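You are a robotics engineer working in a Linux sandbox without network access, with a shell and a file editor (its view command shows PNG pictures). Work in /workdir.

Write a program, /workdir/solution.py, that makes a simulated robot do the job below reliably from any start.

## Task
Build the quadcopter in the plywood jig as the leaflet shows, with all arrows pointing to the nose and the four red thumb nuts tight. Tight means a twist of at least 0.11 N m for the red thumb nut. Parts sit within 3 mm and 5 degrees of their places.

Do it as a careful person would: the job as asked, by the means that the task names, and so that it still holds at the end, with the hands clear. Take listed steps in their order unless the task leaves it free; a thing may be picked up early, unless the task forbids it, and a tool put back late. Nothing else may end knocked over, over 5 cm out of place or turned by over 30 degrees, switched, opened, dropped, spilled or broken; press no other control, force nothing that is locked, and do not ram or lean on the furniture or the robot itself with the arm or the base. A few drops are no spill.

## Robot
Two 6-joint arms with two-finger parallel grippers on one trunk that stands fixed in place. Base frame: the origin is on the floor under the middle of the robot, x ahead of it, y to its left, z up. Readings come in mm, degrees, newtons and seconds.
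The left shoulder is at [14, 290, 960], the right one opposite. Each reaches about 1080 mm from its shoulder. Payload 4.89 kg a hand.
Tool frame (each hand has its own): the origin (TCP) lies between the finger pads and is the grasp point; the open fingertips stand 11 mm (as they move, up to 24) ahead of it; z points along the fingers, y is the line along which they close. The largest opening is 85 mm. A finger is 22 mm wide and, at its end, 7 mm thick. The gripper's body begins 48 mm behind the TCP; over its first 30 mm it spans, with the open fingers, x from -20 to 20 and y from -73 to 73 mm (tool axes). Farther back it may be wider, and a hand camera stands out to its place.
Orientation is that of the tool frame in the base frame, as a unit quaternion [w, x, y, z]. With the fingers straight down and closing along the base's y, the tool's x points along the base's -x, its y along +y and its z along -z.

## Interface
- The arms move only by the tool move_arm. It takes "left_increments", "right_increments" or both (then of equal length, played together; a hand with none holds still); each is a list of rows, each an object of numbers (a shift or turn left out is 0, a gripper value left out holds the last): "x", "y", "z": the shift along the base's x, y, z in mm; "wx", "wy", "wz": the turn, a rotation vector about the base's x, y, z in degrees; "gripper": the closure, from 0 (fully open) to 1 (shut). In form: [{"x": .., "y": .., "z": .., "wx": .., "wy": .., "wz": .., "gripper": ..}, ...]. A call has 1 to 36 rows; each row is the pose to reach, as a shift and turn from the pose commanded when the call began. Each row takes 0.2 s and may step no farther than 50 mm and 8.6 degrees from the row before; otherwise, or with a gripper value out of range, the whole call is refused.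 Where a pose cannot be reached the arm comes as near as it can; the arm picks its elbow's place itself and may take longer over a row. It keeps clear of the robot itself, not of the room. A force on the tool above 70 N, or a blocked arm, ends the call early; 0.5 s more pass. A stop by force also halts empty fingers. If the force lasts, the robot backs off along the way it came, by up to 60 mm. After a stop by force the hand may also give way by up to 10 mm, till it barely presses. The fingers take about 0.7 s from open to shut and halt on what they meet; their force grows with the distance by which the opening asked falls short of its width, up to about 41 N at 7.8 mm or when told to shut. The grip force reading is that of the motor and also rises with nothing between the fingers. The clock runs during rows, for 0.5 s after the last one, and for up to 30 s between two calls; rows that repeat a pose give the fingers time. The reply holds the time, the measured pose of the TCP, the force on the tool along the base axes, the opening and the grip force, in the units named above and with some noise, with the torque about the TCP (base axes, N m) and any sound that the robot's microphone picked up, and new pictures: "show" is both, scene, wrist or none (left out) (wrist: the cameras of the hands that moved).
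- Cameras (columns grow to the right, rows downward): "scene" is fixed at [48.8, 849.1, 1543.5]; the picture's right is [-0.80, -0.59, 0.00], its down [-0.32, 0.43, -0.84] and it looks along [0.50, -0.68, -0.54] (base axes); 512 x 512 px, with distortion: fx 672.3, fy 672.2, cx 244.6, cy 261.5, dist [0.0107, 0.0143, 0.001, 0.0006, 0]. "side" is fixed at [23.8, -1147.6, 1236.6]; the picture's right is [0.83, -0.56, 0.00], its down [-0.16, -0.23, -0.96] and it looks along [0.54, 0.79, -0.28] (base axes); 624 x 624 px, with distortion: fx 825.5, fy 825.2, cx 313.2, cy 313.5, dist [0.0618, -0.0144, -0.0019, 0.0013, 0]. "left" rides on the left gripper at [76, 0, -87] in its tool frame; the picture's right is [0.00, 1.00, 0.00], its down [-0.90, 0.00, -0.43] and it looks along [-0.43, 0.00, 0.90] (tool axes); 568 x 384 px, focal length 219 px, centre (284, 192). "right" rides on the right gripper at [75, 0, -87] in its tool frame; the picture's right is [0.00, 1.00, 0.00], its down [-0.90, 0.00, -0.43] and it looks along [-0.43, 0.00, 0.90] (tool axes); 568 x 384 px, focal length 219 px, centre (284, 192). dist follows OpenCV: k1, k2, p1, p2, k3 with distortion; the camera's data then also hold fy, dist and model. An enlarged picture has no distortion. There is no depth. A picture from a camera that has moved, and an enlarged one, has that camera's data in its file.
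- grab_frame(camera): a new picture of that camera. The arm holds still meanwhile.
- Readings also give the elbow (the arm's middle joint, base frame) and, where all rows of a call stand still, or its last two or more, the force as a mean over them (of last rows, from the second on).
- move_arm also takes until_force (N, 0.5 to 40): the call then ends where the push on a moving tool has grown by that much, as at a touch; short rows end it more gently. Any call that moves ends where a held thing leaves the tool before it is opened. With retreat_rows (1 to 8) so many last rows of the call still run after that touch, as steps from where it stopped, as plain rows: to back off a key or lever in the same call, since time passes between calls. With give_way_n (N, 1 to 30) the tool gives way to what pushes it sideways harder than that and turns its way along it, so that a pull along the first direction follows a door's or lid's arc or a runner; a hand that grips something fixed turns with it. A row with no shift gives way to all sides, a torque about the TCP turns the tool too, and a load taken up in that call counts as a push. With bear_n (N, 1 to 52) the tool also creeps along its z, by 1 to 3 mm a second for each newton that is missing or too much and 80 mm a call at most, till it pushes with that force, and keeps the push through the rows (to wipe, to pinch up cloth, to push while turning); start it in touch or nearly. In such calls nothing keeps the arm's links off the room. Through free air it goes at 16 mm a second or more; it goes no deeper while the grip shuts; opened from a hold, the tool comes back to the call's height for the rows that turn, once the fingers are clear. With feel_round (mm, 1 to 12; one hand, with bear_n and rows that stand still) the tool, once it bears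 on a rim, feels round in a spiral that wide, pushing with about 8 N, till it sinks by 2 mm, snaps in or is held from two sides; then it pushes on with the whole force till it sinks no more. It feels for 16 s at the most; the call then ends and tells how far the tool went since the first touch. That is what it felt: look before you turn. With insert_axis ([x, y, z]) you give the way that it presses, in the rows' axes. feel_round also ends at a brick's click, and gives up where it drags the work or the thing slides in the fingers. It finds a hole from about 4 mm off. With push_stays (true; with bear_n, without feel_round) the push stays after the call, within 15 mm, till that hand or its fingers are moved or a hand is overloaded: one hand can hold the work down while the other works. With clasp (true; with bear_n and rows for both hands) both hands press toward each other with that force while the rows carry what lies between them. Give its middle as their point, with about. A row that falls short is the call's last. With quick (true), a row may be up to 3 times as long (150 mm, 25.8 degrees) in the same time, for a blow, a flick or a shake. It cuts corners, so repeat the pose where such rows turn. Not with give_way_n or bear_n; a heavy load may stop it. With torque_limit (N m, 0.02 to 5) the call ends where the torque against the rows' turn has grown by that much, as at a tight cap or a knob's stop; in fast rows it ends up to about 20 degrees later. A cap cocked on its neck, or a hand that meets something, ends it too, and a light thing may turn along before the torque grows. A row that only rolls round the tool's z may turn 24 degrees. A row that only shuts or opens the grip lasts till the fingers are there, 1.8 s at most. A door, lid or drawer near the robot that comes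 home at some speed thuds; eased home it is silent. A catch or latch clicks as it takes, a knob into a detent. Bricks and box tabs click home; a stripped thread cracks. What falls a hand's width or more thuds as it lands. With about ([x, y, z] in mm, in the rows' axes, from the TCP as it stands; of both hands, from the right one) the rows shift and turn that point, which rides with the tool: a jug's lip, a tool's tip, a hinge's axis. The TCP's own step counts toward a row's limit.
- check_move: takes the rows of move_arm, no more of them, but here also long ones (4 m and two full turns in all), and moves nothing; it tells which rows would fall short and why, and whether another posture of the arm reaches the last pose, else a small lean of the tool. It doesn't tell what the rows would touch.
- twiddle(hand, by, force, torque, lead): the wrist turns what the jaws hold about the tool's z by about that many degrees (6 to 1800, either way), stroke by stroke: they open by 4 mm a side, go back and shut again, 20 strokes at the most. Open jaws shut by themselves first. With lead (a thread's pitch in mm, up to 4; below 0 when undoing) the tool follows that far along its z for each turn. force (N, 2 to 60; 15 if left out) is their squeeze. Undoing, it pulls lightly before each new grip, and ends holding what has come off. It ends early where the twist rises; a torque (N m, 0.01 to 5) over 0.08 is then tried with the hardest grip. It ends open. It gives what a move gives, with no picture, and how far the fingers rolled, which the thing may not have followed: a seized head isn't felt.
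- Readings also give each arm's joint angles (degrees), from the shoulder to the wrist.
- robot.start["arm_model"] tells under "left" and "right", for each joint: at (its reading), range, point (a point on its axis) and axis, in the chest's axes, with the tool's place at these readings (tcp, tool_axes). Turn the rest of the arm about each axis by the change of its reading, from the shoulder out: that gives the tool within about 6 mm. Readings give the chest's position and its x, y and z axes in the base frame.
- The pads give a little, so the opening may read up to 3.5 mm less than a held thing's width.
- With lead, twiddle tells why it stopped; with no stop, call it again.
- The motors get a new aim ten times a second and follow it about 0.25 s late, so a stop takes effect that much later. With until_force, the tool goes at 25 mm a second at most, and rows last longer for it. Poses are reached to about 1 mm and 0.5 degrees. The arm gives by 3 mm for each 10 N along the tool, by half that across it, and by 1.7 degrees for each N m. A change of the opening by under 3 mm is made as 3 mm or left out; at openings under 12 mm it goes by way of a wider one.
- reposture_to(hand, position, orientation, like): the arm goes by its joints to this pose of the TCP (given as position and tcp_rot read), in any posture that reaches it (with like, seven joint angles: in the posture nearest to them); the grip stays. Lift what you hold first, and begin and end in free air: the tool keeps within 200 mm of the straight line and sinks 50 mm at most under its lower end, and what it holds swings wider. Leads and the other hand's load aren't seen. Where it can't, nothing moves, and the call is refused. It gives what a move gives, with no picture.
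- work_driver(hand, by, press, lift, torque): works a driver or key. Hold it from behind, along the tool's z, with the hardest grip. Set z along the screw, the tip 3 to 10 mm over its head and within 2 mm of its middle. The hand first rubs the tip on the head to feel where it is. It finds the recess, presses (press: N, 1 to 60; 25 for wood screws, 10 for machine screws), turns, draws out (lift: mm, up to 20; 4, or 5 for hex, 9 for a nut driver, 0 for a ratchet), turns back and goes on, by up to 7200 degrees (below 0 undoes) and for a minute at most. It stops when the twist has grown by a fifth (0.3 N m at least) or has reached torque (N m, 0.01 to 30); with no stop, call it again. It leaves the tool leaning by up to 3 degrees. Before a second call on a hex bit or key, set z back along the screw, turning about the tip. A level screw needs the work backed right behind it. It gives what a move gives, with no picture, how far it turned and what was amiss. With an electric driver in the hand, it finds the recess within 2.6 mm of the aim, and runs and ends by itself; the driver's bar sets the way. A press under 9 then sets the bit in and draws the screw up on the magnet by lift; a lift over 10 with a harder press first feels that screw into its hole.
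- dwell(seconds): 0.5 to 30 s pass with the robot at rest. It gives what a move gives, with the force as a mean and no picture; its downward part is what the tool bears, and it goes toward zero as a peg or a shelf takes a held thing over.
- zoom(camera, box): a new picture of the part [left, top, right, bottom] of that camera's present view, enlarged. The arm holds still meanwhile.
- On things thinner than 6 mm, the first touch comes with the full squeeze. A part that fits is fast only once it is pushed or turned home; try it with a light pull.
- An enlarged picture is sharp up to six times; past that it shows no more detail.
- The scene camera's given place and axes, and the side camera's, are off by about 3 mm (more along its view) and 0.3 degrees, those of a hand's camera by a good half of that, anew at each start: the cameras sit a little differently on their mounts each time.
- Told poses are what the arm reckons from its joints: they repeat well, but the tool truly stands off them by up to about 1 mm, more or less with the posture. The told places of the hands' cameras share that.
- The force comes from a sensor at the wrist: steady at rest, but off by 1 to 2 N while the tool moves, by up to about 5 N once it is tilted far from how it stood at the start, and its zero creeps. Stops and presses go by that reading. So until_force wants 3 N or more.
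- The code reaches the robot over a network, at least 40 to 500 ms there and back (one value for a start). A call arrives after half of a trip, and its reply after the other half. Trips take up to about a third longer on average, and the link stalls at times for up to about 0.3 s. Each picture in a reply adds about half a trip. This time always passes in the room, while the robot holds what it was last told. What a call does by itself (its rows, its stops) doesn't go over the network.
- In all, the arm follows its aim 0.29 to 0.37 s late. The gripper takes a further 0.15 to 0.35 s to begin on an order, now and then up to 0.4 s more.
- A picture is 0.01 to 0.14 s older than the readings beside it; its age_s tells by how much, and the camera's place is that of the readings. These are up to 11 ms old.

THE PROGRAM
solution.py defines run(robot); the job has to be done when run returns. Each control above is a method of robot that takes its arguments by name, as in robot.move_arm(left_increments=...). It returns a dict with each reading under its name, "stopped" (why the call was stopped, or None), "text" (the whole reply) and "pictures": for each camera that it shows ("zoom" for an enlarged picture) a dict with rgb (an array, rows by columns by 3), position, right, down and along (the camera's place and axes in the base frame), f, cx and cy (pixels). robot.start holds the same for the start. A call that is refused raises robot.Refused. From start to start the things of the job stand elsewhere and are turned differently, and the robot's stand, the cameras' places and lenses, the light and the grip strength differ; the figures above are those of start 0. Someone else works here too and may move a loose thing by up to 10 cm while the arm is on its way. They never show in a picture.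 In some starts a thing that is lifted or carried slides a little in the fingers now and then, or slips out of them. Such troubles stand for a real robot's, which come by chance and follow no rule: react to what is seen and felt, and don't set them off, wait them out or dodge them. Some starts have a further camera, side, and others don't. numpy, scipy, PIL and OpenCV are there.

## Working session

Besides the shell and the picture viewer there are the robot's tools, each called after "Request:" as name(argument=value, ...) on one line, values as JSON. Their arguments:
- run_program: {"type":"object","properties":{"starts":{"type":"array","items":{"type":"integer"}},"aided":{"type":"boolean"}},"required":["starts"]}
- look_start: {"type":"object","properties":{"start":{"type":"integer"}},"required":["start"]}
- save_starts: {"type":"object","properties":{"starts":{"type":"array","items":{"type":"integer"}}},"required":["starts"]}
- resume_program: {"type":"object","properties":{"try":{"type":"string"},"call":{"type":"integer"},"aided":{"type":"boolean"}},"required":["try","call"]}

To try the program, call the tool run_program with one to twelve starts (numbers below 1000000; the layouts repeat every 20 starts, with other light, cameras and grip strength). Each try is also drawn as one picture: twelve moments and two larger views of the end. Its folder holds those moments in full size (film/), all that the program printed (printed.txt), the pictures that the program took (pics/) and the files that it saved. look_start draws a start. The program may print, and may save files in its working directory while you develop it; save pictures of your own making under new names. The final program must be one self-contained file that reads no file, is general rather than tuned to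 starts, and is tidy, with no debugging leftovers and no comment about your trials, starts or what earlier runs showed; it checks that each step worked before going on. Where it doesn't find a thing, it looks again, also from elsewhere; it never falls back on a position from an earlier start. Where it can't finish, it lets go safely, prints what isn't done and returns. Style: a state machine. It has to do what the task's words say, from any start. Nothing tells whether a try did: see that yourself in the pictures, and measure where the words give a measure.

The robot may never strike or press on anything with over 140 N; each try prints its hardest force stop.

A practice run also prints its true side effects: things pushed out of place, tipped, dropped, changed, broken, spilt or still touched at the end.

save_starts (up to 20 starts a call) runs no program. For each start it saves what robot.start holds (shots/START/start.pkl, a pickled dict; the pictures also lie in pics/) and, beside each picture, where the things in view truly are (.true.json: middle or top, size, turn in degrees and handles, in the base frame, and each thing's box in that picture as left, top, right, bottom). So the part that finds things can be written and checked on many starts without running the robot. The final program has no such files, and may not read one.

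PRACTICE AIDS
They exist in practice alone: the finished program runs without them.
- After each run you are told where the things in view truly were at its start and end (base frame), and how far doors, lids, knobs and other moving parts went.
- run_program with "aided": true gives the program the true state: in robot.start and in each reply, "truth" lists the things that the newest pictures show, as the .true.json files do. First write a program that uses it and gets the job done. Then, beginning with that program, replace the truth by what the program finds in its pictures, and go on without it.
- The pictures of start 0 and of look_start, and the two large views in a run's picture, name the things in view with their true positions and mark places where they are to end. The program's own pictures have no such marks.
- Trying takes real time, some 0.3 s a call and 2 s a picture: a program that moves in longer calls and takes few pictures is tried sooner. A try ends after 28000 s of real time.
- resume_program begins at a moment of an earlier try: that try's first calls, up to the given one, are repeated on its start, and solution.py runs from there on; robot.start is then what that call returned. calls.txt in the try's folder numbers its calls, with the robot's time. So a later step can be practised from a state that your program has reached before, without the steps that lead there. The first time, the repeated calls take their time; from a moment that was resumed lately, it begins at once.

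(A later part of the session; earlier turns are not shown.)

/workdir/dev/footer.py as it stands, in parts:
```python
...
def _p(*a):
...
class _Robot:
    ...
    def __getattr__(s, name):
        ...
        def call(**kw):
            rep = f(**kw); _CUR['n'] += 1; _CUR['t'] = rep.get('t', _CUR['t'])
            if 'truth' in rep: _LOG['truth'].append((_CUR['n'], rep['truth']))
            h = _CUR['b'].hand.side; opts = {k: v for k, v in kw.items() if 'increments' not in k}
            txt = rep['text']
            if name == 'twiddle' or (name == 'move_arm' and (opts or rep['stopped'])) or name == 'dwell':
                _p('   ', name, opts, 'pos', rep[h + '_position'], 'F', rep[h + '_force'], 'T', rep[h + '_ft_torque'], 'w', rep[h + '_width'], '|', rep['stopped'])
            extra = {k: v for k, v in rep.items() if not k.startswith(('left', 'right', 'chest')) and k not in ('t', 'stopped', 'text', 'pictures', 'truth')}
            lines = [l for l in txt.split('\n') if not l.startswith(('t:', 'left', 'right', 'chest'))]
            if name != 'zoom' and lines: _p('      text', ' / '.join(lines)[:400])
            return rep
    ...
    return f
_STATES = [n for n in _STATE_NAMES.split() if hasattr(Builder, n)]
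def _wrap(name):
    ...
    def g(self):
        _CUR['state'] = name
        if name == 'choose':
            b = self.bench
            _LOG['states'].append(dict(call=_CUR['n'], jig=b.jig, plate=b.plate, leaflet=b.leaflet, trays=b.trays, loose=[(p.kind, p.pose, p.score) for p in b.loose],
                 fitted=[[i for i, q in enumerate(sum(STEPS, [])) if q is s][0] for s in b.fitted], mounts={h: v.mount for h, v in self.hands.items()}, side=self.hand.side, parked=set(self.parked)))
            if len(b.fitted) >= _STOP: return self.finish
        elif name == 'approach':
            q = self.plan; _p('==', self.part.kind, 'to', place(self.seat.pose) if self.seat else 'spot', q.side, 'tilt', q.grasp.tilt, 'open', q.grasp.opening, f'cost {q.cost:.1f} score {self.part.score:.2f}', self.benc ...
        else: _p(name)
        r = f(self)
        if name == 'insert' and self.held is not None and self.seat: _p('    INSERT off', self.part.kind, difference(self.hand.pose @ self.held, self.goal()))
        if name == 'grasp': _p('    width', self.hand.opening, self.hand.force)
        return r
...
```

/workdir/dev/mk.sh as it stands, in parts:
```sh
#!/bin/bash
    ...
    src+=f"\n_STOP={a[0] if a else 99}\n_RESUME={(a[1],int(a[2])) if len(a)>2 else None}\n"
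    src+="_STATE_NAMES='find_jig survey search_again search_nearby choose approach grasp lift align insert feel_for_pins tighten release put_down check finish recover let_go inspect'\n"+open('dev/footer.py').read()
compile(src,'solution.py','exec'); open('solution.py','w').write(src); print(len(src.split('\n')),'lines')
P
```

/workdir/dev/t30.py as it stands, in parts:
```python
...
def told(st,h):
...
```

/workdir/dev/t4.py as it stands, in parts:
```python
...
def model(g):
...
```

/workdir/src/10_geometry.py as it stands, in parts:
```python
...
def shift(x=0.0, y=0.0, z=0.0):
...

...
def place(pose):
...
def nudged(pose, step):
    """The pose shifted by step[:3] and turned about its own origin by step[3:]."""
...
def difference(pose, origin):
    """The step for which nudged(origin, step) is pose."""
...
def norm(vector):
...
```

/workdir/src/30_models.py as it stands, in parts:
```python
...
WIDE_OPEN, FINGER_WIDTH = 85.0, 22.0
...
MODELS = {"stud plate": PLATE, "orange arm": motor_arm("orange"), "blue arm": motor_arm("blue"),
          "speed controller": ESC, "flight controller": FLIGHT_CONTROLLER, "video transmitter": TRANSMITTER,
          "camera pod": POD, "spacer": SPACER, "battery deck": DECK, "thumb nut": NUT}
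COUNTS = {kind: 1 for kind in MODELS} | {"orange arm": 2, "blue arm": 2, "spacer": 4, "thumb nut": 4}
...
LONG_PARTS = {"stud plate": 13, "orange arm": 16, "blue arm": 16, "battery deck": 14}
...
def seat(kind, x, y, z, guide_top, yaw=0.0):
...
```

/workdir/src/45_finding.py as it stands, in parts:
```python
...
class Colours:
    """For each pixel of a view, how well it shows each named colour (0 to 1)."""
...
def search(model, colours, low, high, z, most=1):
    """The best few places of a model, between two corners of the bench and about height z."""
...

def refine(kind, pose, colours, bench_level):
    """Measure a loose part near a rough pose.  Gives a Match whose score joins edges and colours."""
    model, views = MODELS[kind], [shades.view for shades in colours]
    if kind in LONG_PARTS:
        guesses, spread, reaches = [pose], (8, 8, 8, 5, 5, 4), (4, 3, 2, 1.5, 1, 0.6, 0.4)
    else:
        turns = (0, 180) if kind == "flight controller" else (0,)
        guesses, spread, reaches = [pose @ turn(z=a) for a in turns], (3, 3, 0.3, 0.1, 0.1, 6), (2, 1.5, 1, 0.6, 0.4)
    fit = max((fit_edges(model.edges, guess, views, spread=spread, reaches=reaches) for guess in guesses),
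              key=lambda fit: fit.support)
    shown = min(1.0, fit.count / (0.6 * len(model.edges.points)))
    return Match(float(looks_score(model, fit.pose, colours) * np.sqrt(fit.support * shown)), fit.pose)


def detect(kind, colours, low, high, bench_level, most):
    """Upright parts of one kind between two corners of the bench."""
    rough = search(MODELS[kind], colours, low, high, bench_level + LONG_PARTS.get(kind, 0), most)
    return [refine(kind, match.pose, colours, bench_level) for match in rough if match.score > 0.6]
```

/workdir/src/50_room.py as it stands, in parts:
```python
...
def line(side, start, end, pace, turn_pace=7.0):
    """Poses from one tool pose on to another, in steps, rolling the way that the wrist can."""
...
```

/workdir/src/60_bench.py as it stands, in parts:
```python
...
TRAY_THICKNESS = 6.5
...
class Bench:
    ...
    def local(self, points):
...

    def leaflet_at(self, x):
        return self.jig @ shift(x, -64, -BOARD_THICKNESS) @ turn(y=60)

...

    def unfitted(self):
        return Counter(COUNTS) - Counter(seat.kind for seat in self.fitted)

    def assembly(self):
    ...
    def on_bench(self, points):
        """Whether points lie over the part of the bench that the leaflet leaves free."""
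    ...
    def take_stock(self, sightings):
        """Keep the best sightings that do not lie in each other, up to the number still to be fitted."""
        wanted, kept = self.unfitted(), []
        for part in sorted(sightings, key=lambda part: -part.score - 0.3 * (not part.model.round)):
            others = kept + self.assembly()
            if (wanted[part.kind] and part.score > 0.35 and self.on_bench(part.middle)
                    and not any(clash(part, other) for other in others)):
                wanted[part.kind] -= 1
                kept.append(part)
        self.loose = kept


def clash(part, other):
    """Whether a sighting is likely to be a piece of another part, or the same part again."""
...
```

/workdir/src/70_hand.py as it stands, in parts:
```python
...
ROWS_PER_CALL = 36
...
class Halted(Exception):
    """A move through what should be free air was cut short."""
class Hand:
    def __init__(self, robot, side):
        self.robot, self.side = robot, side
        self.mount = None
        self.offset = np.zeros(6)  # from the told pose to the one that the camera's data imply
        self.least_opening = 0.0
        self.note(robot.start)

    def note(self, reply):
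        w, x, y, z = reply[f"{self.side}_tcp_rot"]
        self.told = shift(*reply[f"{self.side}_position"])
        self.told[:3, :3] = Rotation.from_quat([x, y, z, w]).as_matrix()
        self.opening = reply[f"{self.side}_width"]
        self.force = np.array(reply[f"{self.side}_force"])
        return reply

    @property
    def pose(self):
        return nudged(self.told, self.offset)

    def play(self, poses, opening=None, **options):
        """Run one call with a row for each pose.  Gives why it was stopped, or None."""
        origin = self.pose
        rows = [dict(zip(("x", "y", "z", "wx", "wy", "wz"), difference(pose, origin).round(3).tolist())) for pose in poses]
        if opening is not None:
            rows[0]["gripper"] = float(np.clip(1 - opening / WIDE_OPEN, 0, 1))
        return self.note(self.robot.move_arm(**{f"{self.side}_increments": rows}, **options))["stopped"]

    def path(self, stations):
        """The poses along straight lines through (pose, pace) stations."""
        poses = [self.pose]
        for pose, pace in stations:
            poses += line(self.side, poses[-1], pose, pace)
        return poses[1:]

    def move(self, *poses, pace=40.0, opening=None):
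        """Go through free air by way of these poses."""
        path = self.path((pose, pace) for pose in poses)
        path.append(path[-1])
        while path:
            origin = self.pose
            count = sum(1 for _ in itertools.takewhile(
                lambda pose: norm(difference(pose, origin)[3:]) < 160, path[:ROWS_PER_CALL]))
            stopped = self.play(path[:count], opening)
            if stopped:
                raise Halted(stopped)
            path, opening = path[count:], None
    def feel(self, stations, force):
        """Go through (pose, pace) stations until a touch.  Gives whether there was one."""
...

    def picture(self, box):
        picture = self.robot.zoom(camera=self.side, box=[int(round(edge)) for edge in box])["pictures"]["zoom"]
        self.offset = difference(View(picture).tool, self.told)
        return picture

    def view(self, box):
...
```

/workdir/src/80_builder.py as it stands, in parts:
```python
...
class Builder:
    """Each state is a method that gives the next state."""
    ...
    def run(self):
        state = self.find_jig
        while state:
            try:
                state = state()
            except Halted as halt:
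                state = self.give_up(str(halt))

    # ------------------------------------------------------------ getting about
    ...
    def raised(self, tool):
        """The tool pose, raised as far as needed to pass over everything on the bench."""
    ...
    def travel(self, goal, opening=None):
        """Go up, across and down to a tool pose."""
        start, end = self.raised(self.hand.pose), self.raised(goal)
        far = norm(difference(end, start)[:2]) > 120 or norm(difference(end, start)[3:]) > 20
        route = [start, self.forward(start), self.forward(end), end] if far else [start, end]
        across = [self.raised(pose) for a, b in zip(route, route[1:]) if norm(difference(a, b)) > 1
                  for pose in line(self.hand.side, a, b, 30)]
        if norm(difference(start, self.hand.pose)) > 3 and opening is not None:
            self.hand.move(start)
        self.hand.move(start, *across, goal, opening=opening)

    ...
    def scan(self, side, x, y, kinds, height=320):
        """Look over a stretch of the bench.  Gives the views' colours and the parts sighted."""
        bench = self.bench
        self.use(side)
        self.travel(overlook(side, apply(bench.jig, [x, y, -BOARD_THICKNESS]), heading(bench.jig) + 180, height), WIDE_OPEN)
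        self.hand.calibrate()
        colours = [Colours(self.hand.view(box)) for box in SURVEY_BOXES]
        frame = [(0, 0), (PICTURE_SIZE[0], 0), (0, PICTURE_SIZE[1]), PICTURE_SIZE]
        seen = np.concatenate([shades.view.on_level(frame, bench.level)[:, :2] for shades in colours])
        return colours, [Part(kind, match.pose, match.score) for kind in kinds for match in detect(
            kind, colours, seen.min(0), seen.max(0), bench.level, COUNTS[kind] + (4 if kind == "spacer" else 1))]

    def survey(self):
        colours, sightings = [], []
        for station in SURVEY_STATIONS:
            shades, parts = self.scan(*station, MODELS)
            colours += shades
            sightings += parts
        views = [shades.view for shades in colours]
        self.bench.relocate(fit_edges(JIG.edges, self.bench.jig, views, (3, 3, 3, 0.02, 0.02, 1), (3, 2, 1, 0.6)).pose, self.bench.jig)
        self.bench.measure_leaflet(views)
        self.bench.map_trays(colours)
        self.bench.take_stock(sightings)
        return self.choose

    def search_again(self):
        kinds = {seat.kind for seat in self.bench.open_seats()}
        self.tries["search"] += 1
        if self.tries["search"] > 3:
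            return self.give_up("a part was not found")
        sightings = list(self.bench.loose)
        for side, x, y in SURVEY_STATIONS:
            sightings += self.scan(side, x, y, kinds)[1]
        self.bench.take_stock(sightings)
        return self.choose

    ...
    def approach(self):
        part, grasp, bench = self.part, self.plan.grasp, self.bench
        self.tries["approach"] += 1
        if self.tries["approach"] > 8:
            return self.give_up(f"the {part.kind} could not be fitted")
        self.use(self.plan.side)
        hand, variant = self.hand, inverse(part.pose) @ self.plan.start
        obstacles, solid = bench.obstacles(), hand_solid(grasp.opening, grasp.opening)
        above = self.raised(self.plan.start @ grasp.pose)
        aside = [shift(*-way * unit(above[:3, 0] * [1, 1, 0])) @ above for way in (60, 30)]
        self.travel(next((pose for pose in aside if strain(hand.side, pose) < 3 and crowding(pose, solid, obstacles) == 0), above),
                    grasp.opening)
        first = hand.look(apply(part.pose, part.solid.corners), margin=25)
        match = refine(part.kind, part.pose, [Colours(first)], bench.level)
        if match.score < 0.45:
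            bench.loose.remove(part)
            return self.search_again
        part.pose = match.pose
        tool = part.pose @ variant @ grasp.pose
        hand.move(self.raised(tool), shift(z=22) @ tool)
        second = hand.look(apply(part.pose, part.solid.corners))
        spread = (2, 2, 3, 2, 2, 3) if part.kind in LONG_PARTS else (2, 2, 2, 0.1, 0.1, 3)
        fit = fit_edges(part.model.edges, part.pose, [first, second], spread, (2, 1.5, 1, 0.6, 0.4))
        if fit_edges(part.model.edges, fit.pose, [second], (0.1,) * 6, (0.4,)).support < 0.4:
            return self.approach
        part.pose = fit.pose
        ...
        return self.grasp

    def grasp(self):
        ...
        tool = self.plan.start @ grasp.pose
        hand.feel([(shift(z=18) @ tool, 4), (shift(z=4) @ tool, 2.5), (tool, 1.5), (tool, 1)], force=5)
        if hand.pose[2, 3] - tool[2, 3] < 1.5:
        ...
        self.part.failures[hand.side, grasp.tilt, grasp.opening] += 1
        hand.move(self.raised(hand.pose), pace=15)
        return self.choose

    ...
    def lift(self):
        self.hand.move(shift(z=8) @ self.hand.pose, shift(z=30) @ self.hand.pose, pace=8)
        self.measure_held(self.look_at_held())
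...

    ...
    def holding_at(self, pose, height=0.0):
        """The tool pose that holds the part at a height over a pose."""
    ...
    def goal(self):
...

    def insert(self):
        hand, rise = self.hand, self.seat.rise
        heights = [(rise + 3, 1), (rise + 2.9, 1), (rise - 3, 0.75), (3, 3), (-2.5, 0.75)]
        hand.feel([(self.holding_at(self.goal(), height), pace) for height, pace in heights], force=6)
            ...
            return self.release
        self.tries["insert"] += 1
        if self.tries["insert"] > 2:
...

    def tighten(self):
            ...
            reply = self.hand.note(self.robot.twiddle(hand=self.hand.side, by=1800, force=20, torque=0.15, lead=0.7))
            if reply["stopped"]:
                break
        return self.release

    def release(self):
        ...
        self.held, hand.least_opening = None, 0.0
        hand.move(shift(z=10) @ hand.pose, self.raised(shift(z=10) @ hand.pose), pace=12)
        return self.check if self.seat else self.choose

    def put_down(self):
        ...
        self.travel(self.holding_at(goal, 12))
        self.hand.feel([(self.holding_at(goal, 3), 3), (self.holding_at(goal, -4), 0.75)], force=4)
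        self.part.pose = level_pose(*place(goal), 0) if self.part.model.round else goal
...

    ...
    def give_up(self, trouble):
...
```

```bash
cd /workdir; python - <<'E'
p='src/70_hand.py'; s=open(p).read()
old=s[s.index('        self.note(robot.start)'):s.index('    def picture(')]
new='''        self.note(robot.start)
        self.commanded = self.told

    def note(self, reply):
        w, x, y, z = reply[f"{self.side}_tcp_rot"]
        self.told = shift(*reply[f"{self.side}_position"])
        self.told[:3, :3] = Rotation.from_quat([x, y, z, w]).as_matrix()
        self.opening = reply[f"{self.side}_width"]
        self.force = np.array(reply[f"{self.side}_force"])
        return reply

    @property
    def pose(self):
        """Where the tool is."""
        return nudged(self.told, self.offset)

    @property
    def aim(self):
        """Where the tool was last sent.  The arm takes a pose only to about a millimetre."""
        return nudged(self.commanded, self.offset)

    def play(self, poses, opening=None, **options):
        """Run one call with a row for each pose.  Gives why it was stopped, or None."""
        steps = [difference(pose, self.aim) for pose in poses]
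        rows = [dict(zip(("x", "y", "z", "wx", "wy", "wz"), step.round(3).tolist())) for step in steps]
        if opening is not None:
            rows[0]["gripper"] = float(np.clip(1 - opening / WIDE_OPEN, 0, 1))
        reply = self.note(self.robot.move_arm(**{f"{self.side}_increments": rows}, **options))
        self.commanded = nudged(self.commanded, steps[-1])
        if reply["stopped"] and "until_force" in options:
            self.commanded[2, 3] = self.told[2, 3]
        elif reply["stopped"] or "fell short" in reply["text"]:
            self.commanded = self.told
        return reply["stopped"]

    def move(self, *poses, pace=40.0, opening=None):
        """Go through free air by way of these poses."""
        path = [self.aim]
        for pose in poses:
            path += line(self.side, path[-1], pose, pace) if norm(difference(pose, path[-1])) > 0.01 else []
        path = path[1:] + path[-1:]
        while path:
            count = sum(1 for _ in itertools.takewhile(
                lambda pose: norm(difference(pose, self.aim)[3:]) < 160, path[:ROWS_PER_CALL]))
            stopped = self.play(path[:count], opening)
            if stopped:
                raise Halted(stopped)
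            path, opening = path[count:], None
        self.commanded = nudged(self.commanded, 0.2 * difference(self.told, self.commanded))

    def feel_down(self, tool, legs, force):
        """Go straight down to a tool pose until a touch.  A leg is (height over it, step size)."""
        heights = [self.aim[2, 3] - tool[2, 3]] * 3
        for end, step in legs:
            if end < heights[-1]:
                heights += np.linspace(heights[-1], end, int(np.ceil((heights[-1] - end) / step)) + 1)[1:].tolist()
        path = [shift(z=height) @ tool for height in heights]
        return any(self.play(path[first:first + ROWS_PER_CALL], until_force=force)
                   for first in range(0, len(path), ROWS_PER_CALL))

    def set_opening(self, opening):
        self.play([self.aim] * 2, opening)

'''
s=s.replace(old,new); open(p,'w').write(s)
p='src/80_builder.py'; s=open(p).read()
s=s.replace("start, end = self.raised(self.hand.pose), self.raised(goal)","start, end = self.raised(self.hand.aim), self.raised(goal)")
s=s.replace("if norm(difference(start, self.hand.pose)) > 3","if norm(difference(start, self.hand.aim)) > 3")
s=s.replace("hand.feel([(shift(z=18) @ tool, 4), (shift(z=4) @ tool, 2.5), (tool, 1.5), (tool, 1)], force=5)","hand.feel_down(tool, [(4, 2.5), (0, 1.5)], force=5)")
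s=s.replace("hand.move(self.raised(hand.pose), pace=15)","hand.move(self.raised(hand.aim), pace=15)")
s=s.replace("self.hand.move(shift(z=8) @ self.hand.pose, shift(z=30) @ self.hand.pose, pace=8)","self.hand.move(shift(z=30) @ self.hand.aim, pace=8)")
s=s.replace("hand.move(shift(z=10) @ hand.pose, self.raised(shift(z=10) @ hand.pose), pace=12)","hand.move(self.raised(shift(z=10) @ hand.aim), pace=12)")
s=s.replace("self.hand.feel([(self.holding_at(goal, 3), 3), (self.holding_at(goal, -4), 0.75)], force=4)","self.hand.feel_down(self.holding_at(goal), [(3, 3), (-5, 1)], force=4)")
old=s[s.index("        heights = [(rise + 3, 1)"):s.index('        self.tries["insert"] += 1')]
new='''        for force in (5, 10):
            hand.feel_down(self.holding_at(self.goal()), [(rise - 3, 1), (3, 3), (-4, 1)], force)
            if self.short() < 1.2:
                return self.release
            if self.part.kind == "thumb nut":
                return self.tighten
'''
s=s.replace(old,new)
s=s.replace('''    def insert(self):''','''    def short(self):
        """How far the held part is above its seat."""
        return (self.hand.pose @ self.held)[2, 3] - self.goal()[2, 3]

    def insert(self):''')
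s=s.replace('''            if reply["stopped"]:
                break
''','''            self.hand.commanded = self.hand.told
            if reply["stopped"]:
                break
''')
open(p,'w').write(s)
p='dev/footer.py'; s=open(p).read()
s=s.replace("        if name == 'insert' and self.held is not None and self.seat: _p('    INSERT off', self.part.kind, difference(self.hand.pose @ self.held, self.goal()))\n","")
s=s.replace("_STATES = [","""_short = Builder.short
def _sh(self):
    _p('    SHORT', self.part.kind, difference(self.hand.pose @ self.held, self.goal()), 'rise', round(self.seat.rise, 1)); return _short(self)
Builder.short = _sh
_STATES = [""")
s=s.replace("'|', rep['stopped'])","'|', (rep['stopped'] or '')[:(18 if 'as was asked' in (rep['stopped'] or '') else 300)], len(kw.get(h + '_increments', [])))")
s=s.replace("if not l.startswith(('t:', 'left', 'right', 'chest'))]","if not l.startswith(('t:', 'left_', 'right_', 'chest', 'left joints', 'right joints')) and l != rep['stopped']]")
open(p,'w').write(s)
E
dev/mk.sh
```

```text
1553 lines
```

Request:
run_program(starts=[0], aided=true)

```text
start 0: the program ran to its end; ended at 59 s after 39 calls; force stops 0; side effects: none; picture: runs/014_start0/film.png
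truly, at the start (base frame, mm): stud plate middle [845.0, -192.0, 774.0], turned -151.0 degrees; orange motor arm middle [700.0, 227.0, 771.0], turned -88.0 degrees; orange motor arm middle [667.0, 59.0, 767.0], turned 172.0 degrees; blue motor arm middle [633.0, 241.0, 761.0], turned -104.0 degrees; blue motor arm middle [894.0, 227.0, 771.0], turned -92.0 degrees; battery deck middle [875.0, -373.0, 756.0], turned -88.0 degrees; speed controller middle [691.0, -236.0, 745.0], turned -89.0 degrees; flight controller middle [721.0, -306.0, 744.0], turned 162.0 degrees; camera pod middle [624.0, -204.0, 752.0], turned -12.0 degrees; video transmitter middle [644.0, -318.0, 756.0], turned -90.0 degrees; frame spacer middle [718.0, -410.0, 755.0], turned 69.0 degrees; frame spacer middle [645.0, -369.0, 755.0], turned -53.0 degrees; frame spacer middle [759.0, -406.0, 755.0], turned -166.0 degrees; frame spacer middle [603.0, -368.0, 755.0], turned -63.0 degrees; red thumb nut middle [611.0, -57.0, 746.0], turned -90.0 degrees; red thumb nut middle [623.0, -261.0, 746.0], turned -68.0 degrees
truly, at the end (base frame, mm): stud plate middle [801.0, -19.0, 788.0], turned -90.0 degrees; orange motor arm middle [700.0, 227.0, 771.0], turned -88.0 degrees; orange motor arm middle [667.0, 59.0, 767.0], turned 172.0 degrees; blue motor arm middle [633.0, 241.0, 761.0], turned -104.0 degrees; blue motor arm middle [894.0, 227.0, 771.0], turned -92.0 degrees; battery deck middle [875.0, -373.0, 756.0], turned -88.0 degrees; speed controller middle [691.0, -236.0, 745.0], turned -89.0 degrees; flight controller middle [721.0, -306.0, 744.0], turned 162.0 degrees; camera pod middle [624.0, -204.0, 752.0], turned -12.0 degrees; video transmitter middle [644.0, -318.0, 756.0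], turned -90.0 degrees; frame spacer middle [718.0, -410.0, 755.0], turned 69.0 degrees; frame spacer middle [645.0, -369.0, 755.0], turned -53.0 degrees; frame spacer middle [759.0, -406.0, 755.0], turned -166.0 degrees; frame spacer middle [603.0, -368.0, 755.0], turned -63.0 degrees; red thumb nut middle [611.0, -57.0, 746.0], turned -90.0 degrees; red thumb nut middle [623.0, -261.0, 746.0], turned -68.0 degrees
Not done: stopped in row 15 (right hand): the held thing left the tool; the commanded pose is now the measured one.
```

```bash
cd /workdir; grep -v -E "fit#.*(refine|approach v\[[0-9]+\] )|\] (grasp|lift|align|insert|release|check)$" runs/014_start0/debug.txt | cut -c1-200 | sed 's/move_arm {.until_force.: /feel /' | tail -n +4 | head -150
```

```text
[ 30   39]     fit#1 survey v[2, 3, 4, 5, 6, 7, 8, 9, 10, 11, 12, 13, 14, 15] sup 0.73 n 1037 d [ 0.15  0.13 -0.18  0.    0.    0.02] at [784.67 -19.83 751.73]
[ 30   39] == stud plate to [0. 0. 0.] right tilt 0 open 82 cost 0.0 score 0.94 [-60. 172.  22.]
[ 34   48]     fit#3 approach v[16, 17] sup 0.94 n 589 d [-0.17  0.04 -0.06 -0.42 -0.27  0.03] at [ 843.78 -191.39  749.18]
[ 35   51]     feel 5} pos [860.5, -220.1, 781.1] F [0.3, -0.2, 0.0] T [0.03, 0.04, 0.03] w 82.3 |  14
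[ 36   54]     width 67.5 [ 0.4 -0.3  0.1]
[ 38   55]     fit#5 measure_held v[18] sup 0.96 n 305 d [ 0.15 -0.03  0.2  -0.   -0.11 -0.07] at [ 844.02 -191.08  778.79]
[ 39   59]     move_arm {} pos [817.8, -19.0, 860.6] F [-0.5, -0.3, 0.2] T [0.04, -0.07, 0.02] w 15.2 | stopped in row 15 (right hand): the held thing left the tool; the commanded pose is now the meas
[ 39   59] finish
[ 39   59] END fitted 0 real 46 cpu 11
```

View /workdir/runs/014_start0/film.png

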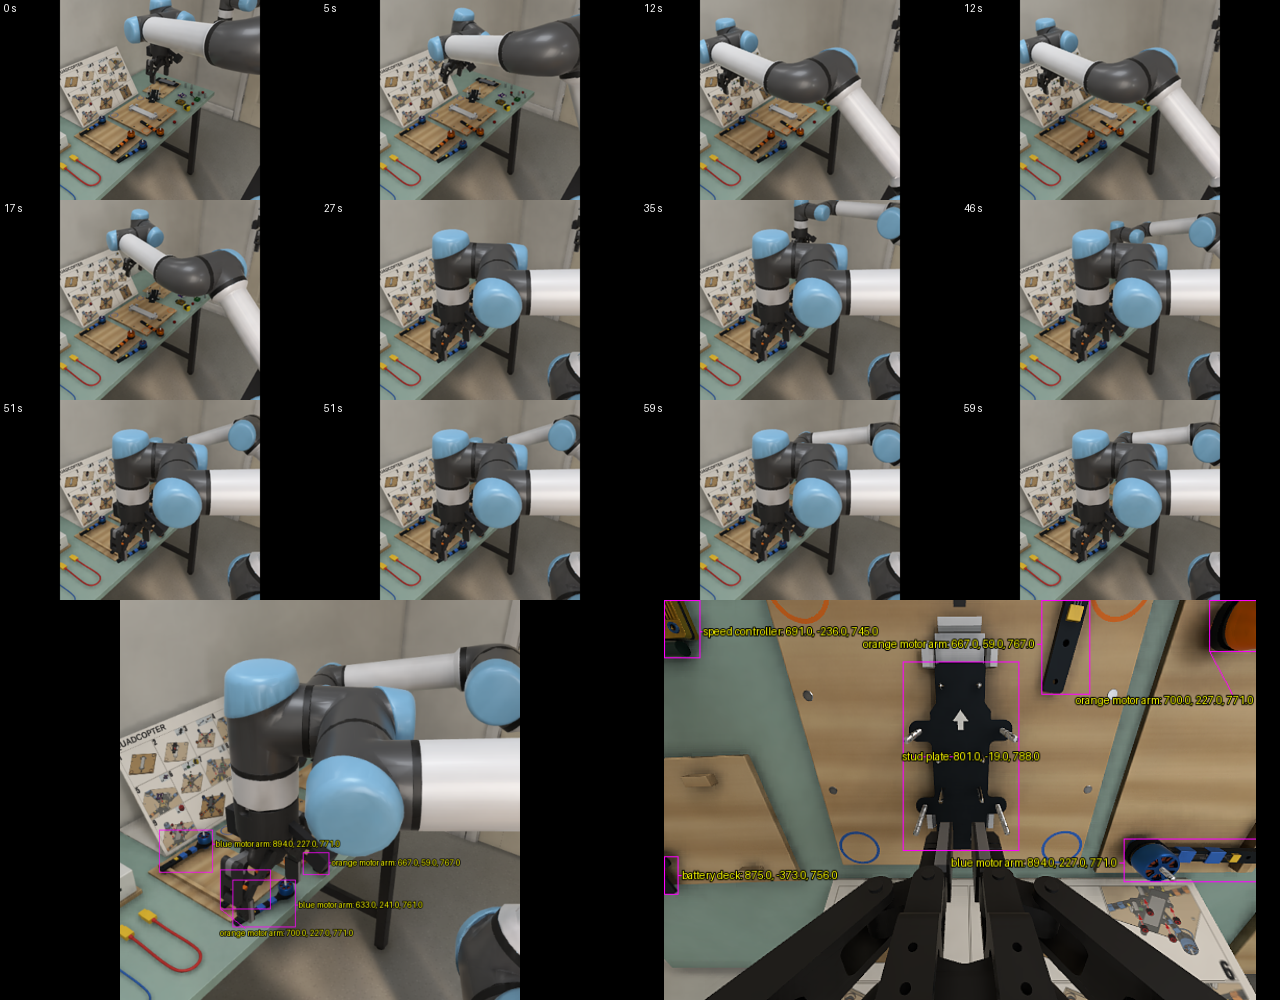

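```bash
cd /workdir; python - <<'E'
p='src/45_finding.py'; s=open(p).read()
s=s.replace("def refine(kind, pose, colours, bench_level):","def refine(kind, pose, colours):")
old=s[s.index('def detect('):]
new='''def detect(kind, colours, low, high, bench, most):
    """Upright parts of one kind between two corners of the bench."""
    eye, found = colours[0].view.eye, []
    for score, pose in search(MODELS[kind], colours, low, high, bench.level + LONG_PARTS.get(kind, 0), most):
        if score > 0.6:
            rise = 0 if kind in LONG_PARTS else bench.ground(place(pose)) - bench.level
            found.append(refine(kind, shift(*(eye - place(pose)) * rise / (eye[2] - pose[2, 3])) @ pose, colours))
    return found
'''
s=s.replace(old,new); open(p,'w').write(s)
p='src/60_bench.py'; s=open(p).read()
s=s.replace('''    def leaflet_at(self, x):''','''    def ground(self, point):
        """The height of the board, a tray or the bench under a point."""
        if np.abs(self.local(point)[:2]).max() < 126:
            return self.jig[2, 3]
        on_tray = np.count_nonzero(np.linalg.norm((self.trays - point)[:, :2], axis=1) < 12) > 20
        return self.level + TRAY_THICKNESS * on_tray

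    def leaflet_at(self, x):''')
s=s.replace('''        """Keep the best sightings that do not lie in each other, up to the number still to be fitted."""
        wanted, kept = self.unfitted(), []
        for part in sorted(sightings, key=lambda part: -part.score - 0.3 * (not part.model.round)):
            others = kept + self.assembly()
            if (wanted[part.kind] and part.score > 0.35 and self.on_bench(part.middle)
                    and not any(clash(part, other) for other in others)):
                wanted[part.kind] -= 1
                kept.append(part)
        self.loose = kept
''','''        """Add the best sightings of missing parts to the loose ones."""
        for part in sorted(sightings, key=lambda part: -part.score - 0.3 * (not part.model.round)):
            if (self.missing()[part.kind] and part.score > 0.35 and self.on_bench(part.middle)
                    and not any(clash(part, other) for other in self.loose + self.assembly())):
                self.loose.append(part)
''')
s=s.replace('''    def unfitted(self):
        return Counter(COUNTS) - Counter(seat.kind for seat in self.fitted)''','''    def missing(self):
        """How many of each kind are neither fitted nor known to lie about."""
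        return Counter(COUNTS) - Counter(thing.kind for thing in self.fitted + self.loose)''')
open(p,'w').write(s)
p='src/80_builder.py'; s=open(p).read()
s=s.replace("kind, colours, seen.min(0), seen.max(0), bench.level, COUNTS","kind, colours, seen.min(0), seen.max(0), bench, COUNTS")
s=s.replace("refine(part.kind, part.pose, [Colours(first)], bench.level)","refine(part.kind, part.pose, [Colours(first)])")
s=s.replace('''            bench.loose.remove(part)
            return self.search_again''','''            return self.search_nearby''')
s=s.replace("sightings = list(self.bench.loose)\n","sightings = []\n")
s=s.replace('''                state = self.give_up(str(halt))
''','''                state = self.recover if self.held is not None and self.hand.opening < self.plan.grasp.width - 4.5 else self.give_up(str(halt))
''')
s=s.replace('''    def search_again(self):''','''    def recover(self):
        self.part.pose = self.hand.pose @ self.held
        self.held, self.hand.least_opening = None, 0.0
        return self.search_nearby

    def search_nearby(self):
        part, bench = self.part, self.bench
        bench.loose.remove(part)
        x, y, _ = bench.local(part.middle)
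        bench.take_stock([other for other in self.scan(self.hand.side, x, y, [part.kind])[1] if other.score > 0.55])
        return self.search_again if bench.missing()[part.kind] else self.choose

    def search_again(self):''')
open(p,'w').write(s)
E
cat > dev/dbg.sh <<'E'
#!/bin/bash
# condensed debug log of a run
grep -v -E "fit#.*(refine|approach v\[[0-9]+\] )|\] (grasp|lift|align|insert|release|check)$" /workdir/runs/$1*/debug.txt | cut -c1-${2:-220} | sed 's/move_arm {.until_force.: /feel /; s/measure_//; s/  */ /g; s/\[ /[/g'
E
chmod +x dev/dbg.sh; dev/mk.sh
```

```text
1572 lines
```

Request:
run_program(starts=[0], aided=true)

```text
start 0: the program ran to its end; ended at 333 s after 180 calls; force stops 0; side effects: quad fc is still touched; picture: runs/015_start0/film.png
truly, at the start (base frame, mm): stud plate middle [845.0, -192.0, 774.0], turned -151.0 degrees; orange motor arm middle [700.0, 227.0, 771.0], turned -88.0 degrees; orange motor arm middle [667.0, 59.0, 767.0], turned 172.0 degrees; blue motor arm middle [633.0, 241.0, 761.0], turned -104.0 degrees; blue motor arm middle [894.0, 227.0, 771.0], turned -92.0 degrees; battery deck middle [875.0, -373.0, 756.0], turned -88.0 degrees; speed controller middle [691.0, -236.0, 745.0], turned -89.0 degrees; flight controller middle [721.0, -306.0, 744.0], turned 162.0 degrees; camera pod middle [624.0, -204.0, 752.0], turned -12.0 degrees; video transmitter middle [644.0, -318.0, 756.0], turned -90.0 degrees; frame spacer middle [718.0, -410.0, 755.0], turned 69.0 degrees; frame spacer middle [645.0, -369.0, 755.0], turned -53.0 degrees; frame spacer middle [759.0, -406.0, 755.0], turned -166.0 degrees; frame spacer middle [603.0, -368.0, 755.0], turned -63.0 degrees; red thumb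 nut middle [611.0, -57.0, 746.0], turned -90.0 degrees; red thumb nut middle [623.0, -261.0, 746.0], turned -68.0 degrees
truly, at the end (base frame, mm): stud plate middle [786.0, -20.0, 784.0], turned -90.0 degrees; orange motor arm middle [722.0, 45.0, 778.0], turned 135.0 degrees; orange motor arm middle [722.0, -83.0, 778.0], turned -135.0 degrees; blue motor arm middle [850.0, -83.0, 778.0], turned -45.0 degrees; blue motor arm middle [849.0, 45.0, 778.0], turned 45.0 degrees; battery deck middle [875.0, -373.0, 756.0], turned -88.0 degrees; speed controller middle [791.0, -19.0, 775.0], turned -90.0 degrees; flight controller middle [786.0, -19.0, 785.0], turned -90.0 degrees; camera pod middle [624.0, -204.0, 752.0], turned -12.0 degrees; video transmitter middle [644.0, -318.0, 756.0], turned -90.0 degrees; frame spacer middle [718.0, -410.0, 755.0], turned 69.0 degrees; frame spacer middle [645.0, -369.0, 755.0], turned -53.0 degrees; frame spacer middle [759.0, -406.0, 755.0], turned -166.0 degrees; frame spacer middle [603.0, -368.0, 755.0], turned -63.0 degrees; red thumb nut middle [611.0, -57.0, 746.0], turned -90.0 degrees; red thumb nut middle [623.0, -261.0, 746.0], turned -68.0 degrees
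Not done: the flight controller does not go home.
```

```bash
cd /workdir; dev/dbg.sh 015 | grep -v -E "approach v|work v\[[0-9]+\] " | sed 's/ at \[.*//; s/ T \[[^]]*\]//' | tail -n +4 | head -170
```

```text
[30 39] fit#1 survey v[2, 3, 4, 5, 6, 7, 8, 9, 10, 11, 12, 13, 14, 15] sup 0.76 n 1040 d [0.05 -0.1 -0.23 0.01 -0.01 0.01]
[30 39] == stud plate to [0. 0. 0.] right tilt 0 open 82 cost 0.0 score 0.94 [-60. 172. 22.]
[35 51] feel 5} pos [860.2, -220.3, 780.6] F [0.2, -0.2, 0.0] w 82.3 | 14
[36 54] width 67.5 [-0.1 -0.2 0. ]
[38 55] fit#5 held v[18] sup 0.97 n 305 d [0.25 0.06 -0.01 0.01 -0.1 -0.08]
[43 62] fit#7 held v[21] sup 0.89 n 305 d [-0.02 -0.04 -0.12 0.03 0.11 0.03]
[43 62] fit#8 work v[19, 20] sup 1.00 n 132 d [-0.01 0. -0.02 -0. 0. 0. ]
[44 67] feel 5} pos [817.4, -19.8, 792.7] F [0.3, 0.3, 0.7] w 67.5 | stopped in row 19 19
[44 67] SHORT stud plate [0.31 0.24 -0.17 0.08 0.09 -0.02] rise 6.0
[47 70] fit#9 check v[22] sup 0.88 n 345 d [0.13 0.45 0.46 0.04 0.23 -0.03]
[47 70] == orange arm to [0. 0. 2.5] right tilt 0 open 28.2 cost 5.4 score 0.91 [117. -80. 16.]
[53 83] feel 5} pos [676.3, 58.1, 778.0] F [0.1, -0.1, 0.3] w 28.1 | 14
[54 85] width 13.7 [-0.1 0. 0.3]
[56 87] fit#13 held v[25] sup 0.85 n 135 d [0.27 -0.11 0.04 -0. -0.17 0.01]
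[63 109] fit#15 held v[28] sup 0.78 n 135 d [-0.02 -0.06 0.04 -0. 0.11 0.01]
[63 109] fit#16 work v[26, 27] sup 0.85 n 486 d [-0.02 0.15 0.45 -0. 0. -0.05]
[64 116] feel 5} pos [727.9, -77.2, 788.5] F [0.1, 0.3, 1.1] w 13.7 | stopped in row 32 32
[64 116] SHORT orange arm [0.74 -0.2 0.52 0. -0.13 -0.28] rise 46.5
[67 120] fit#17 check v[29] sup 0.73 n 211 d [0.65 -0.12 -0.09 0.06 0.2 -0.12]
[67 120] == blue arm to [0. 0. 2.5] right tilt 10 open 21.2 cost 5.5 score 0.92 [151. -261. 12.]
[72 129] feel 5} pos [635.0, 248.8, 769.0] F [0.4, 0.2, 0.3] w 21.4 | 14
[73 131] width 13.7 [0.7 0.3 0.2]
[75 133] fit#21 held v[32] sup 0.84 n 136 d [-0.09 -0.35 0.01 -0.01 0.03 0.11]
[80 139] fit#23 held v[35] sup 0.75 n 134 d [0.06 0. 0.01 0. -0.05 -0.04]
[80 139] fit#24 work v[33, 34] sup 0.75 n 921 d [0.15 0.1 0.19 -0. -0. -0.07]
[81 147] feel 5} pos [844.3, -78.0, 786.1] F [0.5, 0.5, 1.0] w 13.7 | stopped in row 33 33
[81 147] SHORT blue arm [0.46 0.46 0.24 0.11 -0.19 0.09] rise 46.5
[84 150] fit#25 check v[36] sup 0.72 n 219 d [0.06 0.32 0.12 -0.15 -0.05 0.26]
[84 150] == blue arm to [0. 0. 2.5] left tilt 0 open 28.2 cost 2.3 score 0.84 [-108. -248. 22.]
[90 168] feel 5} pos [894.4, 236.4, 777.9] F [-0.1, -0.1, -0.2] w 28.5 | 14
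[91 169] width 13.7 [-0.1 0. -0.1]
[93 171] fit#29 held v[39] sup 0.86 n 133 d [-0.11 0.03 0.01 0. 0.07 -0.01]
[98 179] fit#31 held v[42] sup 0.75 n 134 d [-0.28 -0.03 0.03 -0. 0.1 0.03]
[98 179] fit#32 work v[40, 41] sup 0.83 n 744 d [0.07 -0.11 -0.35 -0. 0.01 0.05]
[99 187] feel 5} pos [842.3, 38.3, 784.1] F [0.2, -0.3, 0.2] w 13.7 | stopped in row 32 32
[99 187] SHORT blue arm [-0.3 0.36 0.8 -0.13 0.14 -0.1 ] rise 46.5
[102 191] fit#33 check v[43] sup 0.67 n 212 d [-0.13 0.62 -0.03 0.02 -0.11 -0.11]
[102 191] == orange arm to [0. 0. 2.5] left tilt 0 open 28.2 cost 0.8 score 0.83 [86. -247. 22.]
[106 198] == orange arm to [0. 0. 2.5] left tilt 0 open 28.2 cost 0.8 score 0.83 [85. -248. 21.]
[109 202] search_nearby
[112 207] == orange arm to [0. 0. 2.5] left tilt 0 open 28.2 cost 0.8 score 0.87 [49. -233. 21.]
[117 216] feel 5} pos [734.7, 222.4, 778.2] F [-0.1, -0.2, 0.1] w 28.5 | 14
[118 218] width 13.7 [-0.1 -0.3 0.2]
[120 220] fit#41 held v[51] sup 0.89 n 133 d [-0.11 0.01 -0. 0. 0.05 -0.01]
[126 230] fit#43 held v[54] sup 0.67 n 132 d [-0.43 -0.02 -0.05 -0. -0.16 -0.04]
[126 230] fit#44 work v[52, 53] sup 0.69 n 1009 d [0.03 0.04 -0.06 -0. -0. 0.03]
[127 237] feel 5} pos [728.2, 37.7, 790.1] F [0.0, -0.3, -0.7] w 13.7 | stopped in row 27 33
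[127 237] SHORT orange arm [0.1 0.04 6.79 -0.04 0.09 -0.04] rise 46.5
[128 240] feel 10} pos [728.9, 37.5, 784.7] F [0.4, -0.3, 1.0] w 13.7 | stopped in row 12 12
[128 240] SHORT orange arm [0.61 0.07 0.32 0.54 0.59 -0.04] rise 46.5
[131 244] fit#45 check v[55] sup 0.82 n 212 d [0.3 0.07 0.13 0.2 0.24 -0.21]
[131 244] == speed controller to [0. 0. 8.3] left tilt -10 open 56 cost 10.2 score 0.92 [96. 216. -6.]
[136 255] feel 5} pos [684.8, -236.1, 766.3] F [-0.2, -0.4, 0.5] w 56.6 | 14
[137 258] width 42.9 [0. -0.3 0.6]
[139 260] fit#49 held v[58] sup 0.90 n 188 d [-0.05 0.26 0.02 0.02 0.09 -0.01]
[144 265] fit#51 held v[61] sup 0.90 n 188 d [-0. 0.01 0.02 -0. 0.02 -0.01]
[144 265] fit#52 work v[59, 60] sup 0.69 n 1137 d [0.06 -0.06 0.02 0.01 -0. -0.01]
[145 271] feel 5} pos [783.6, -19.2, 795.1] F [0.0, -0.7, 1.7] w 42.9 | stopped in row 26 26
[145 271] SHORT speed controller [-0.35 -0.05 0.67 -0.08 0.02 0. ] rise 24.2
[148 274] fit#53 check v[62] sup 0.97 n 152 d [-0.4 0.15 0.17 0.01 -0.38 0.04]
[148 274] == flight controller to [0. 0. 18.3] right tilt 0 open 53 cost 8.4 score 0.86 [64. 286. -8.]
[154 290] feel 5} pos [721.3, -306.0, 764.5] F [0.1, 0.4, 0.6] w 53.4 | 14
[155 292] width 38.6 [0.2 0.4 0.6]
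[157 294] fit#58 held v[65] sup 0.90 n 160 d [0.29 0.16 0.12 0. 0.36 0.04]
[162 300] fit#60 held v[68] sup 0.98 n 160 d [-0.03 0.02 0.03 -0. -0.04 0.01]
[162 300] fit#61 work v[66, 67] sup 0.70 n 1128 d [0. -0.01 -0.04 -0.01 0.01 -0.03]
[163 305] feel 5} pos [785.5, -19.3, 805.0] F [0.0, 0.0, 1.6] w 38.6 | stopped in row 19 21
[163 305] SHORT flight controller [-0.04 -0.53 2.66 -0.22 0.03 0.02] rise 14.2
[164 308] feel 10} pos [785.5, -19.3, 804.9] F [0.5, 0.3, 1.5] w 38.6 | stopped in row 10 10
[164 308] SHORT flight controller [-0.04 -0.53 2.56 -0.22 0.03 0.02] rise 14.2
[170 313] fit#63 held v[71] sup 0.98 n 160 d [-0.03 0. 0.03 -0. -0.02 0. ]
[170 313] fit#64 work v[69, 70] sup 0.68 n 1123 d [-0.01 -0.05 0. -0.02 0. -0.02]
[171 317] feel 5} pos [786.1, -19.3, 814.0] F [-2.4, -1.3, -0.8] w 38.6 | stopped in row 13 21
[171 317] SHORT flight controller [-0.3 -0.99 11.18 -0.12 0.45 -0.02] rise 14.2
[172 321] feel 10} pos [785.6, -19.1, 804.6] F [0.2, 0.2, 1.6] w 38.6 | stopped in row 13 13
[172 321] SHORT flight controller [-0.7 -0.83 1.78 -0.2 0.21 -0.02] rise 14.2
[178 326] fit#66 held v[74] sup 0.98 n 160 d [-0.02 -0. 0.03 -0. -0.02 -0.01]
[178 326] fit#67 work v[72, 73] sup 0.68 n 1138 d [-0. -0.06 -0.24 -0.01 0. -0.11]
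[179 330] feel 5} pos [785.9, -19.0, 814.7] F [-1.1, -0.5, -0.3] w 38.6 | stopped in row 14 22
[179 330] SHORT flight controller [-0.47 -0.74 11.92 -0.16 0.02 -0.05] rise 14.2
[180 333] feel 10} pos [785.8, -19.2, 804.9] F [-0.1, 0.0, 1.1] w 38.6 | stopped in row 14 14
[180 333] SHORT flight controller [-0.57 -0.94 2.12 -0.16 0.02 -0.05] rise 14.2
[180 333] finish
[180 333] END fitted 6 real 226 cpu 16
```

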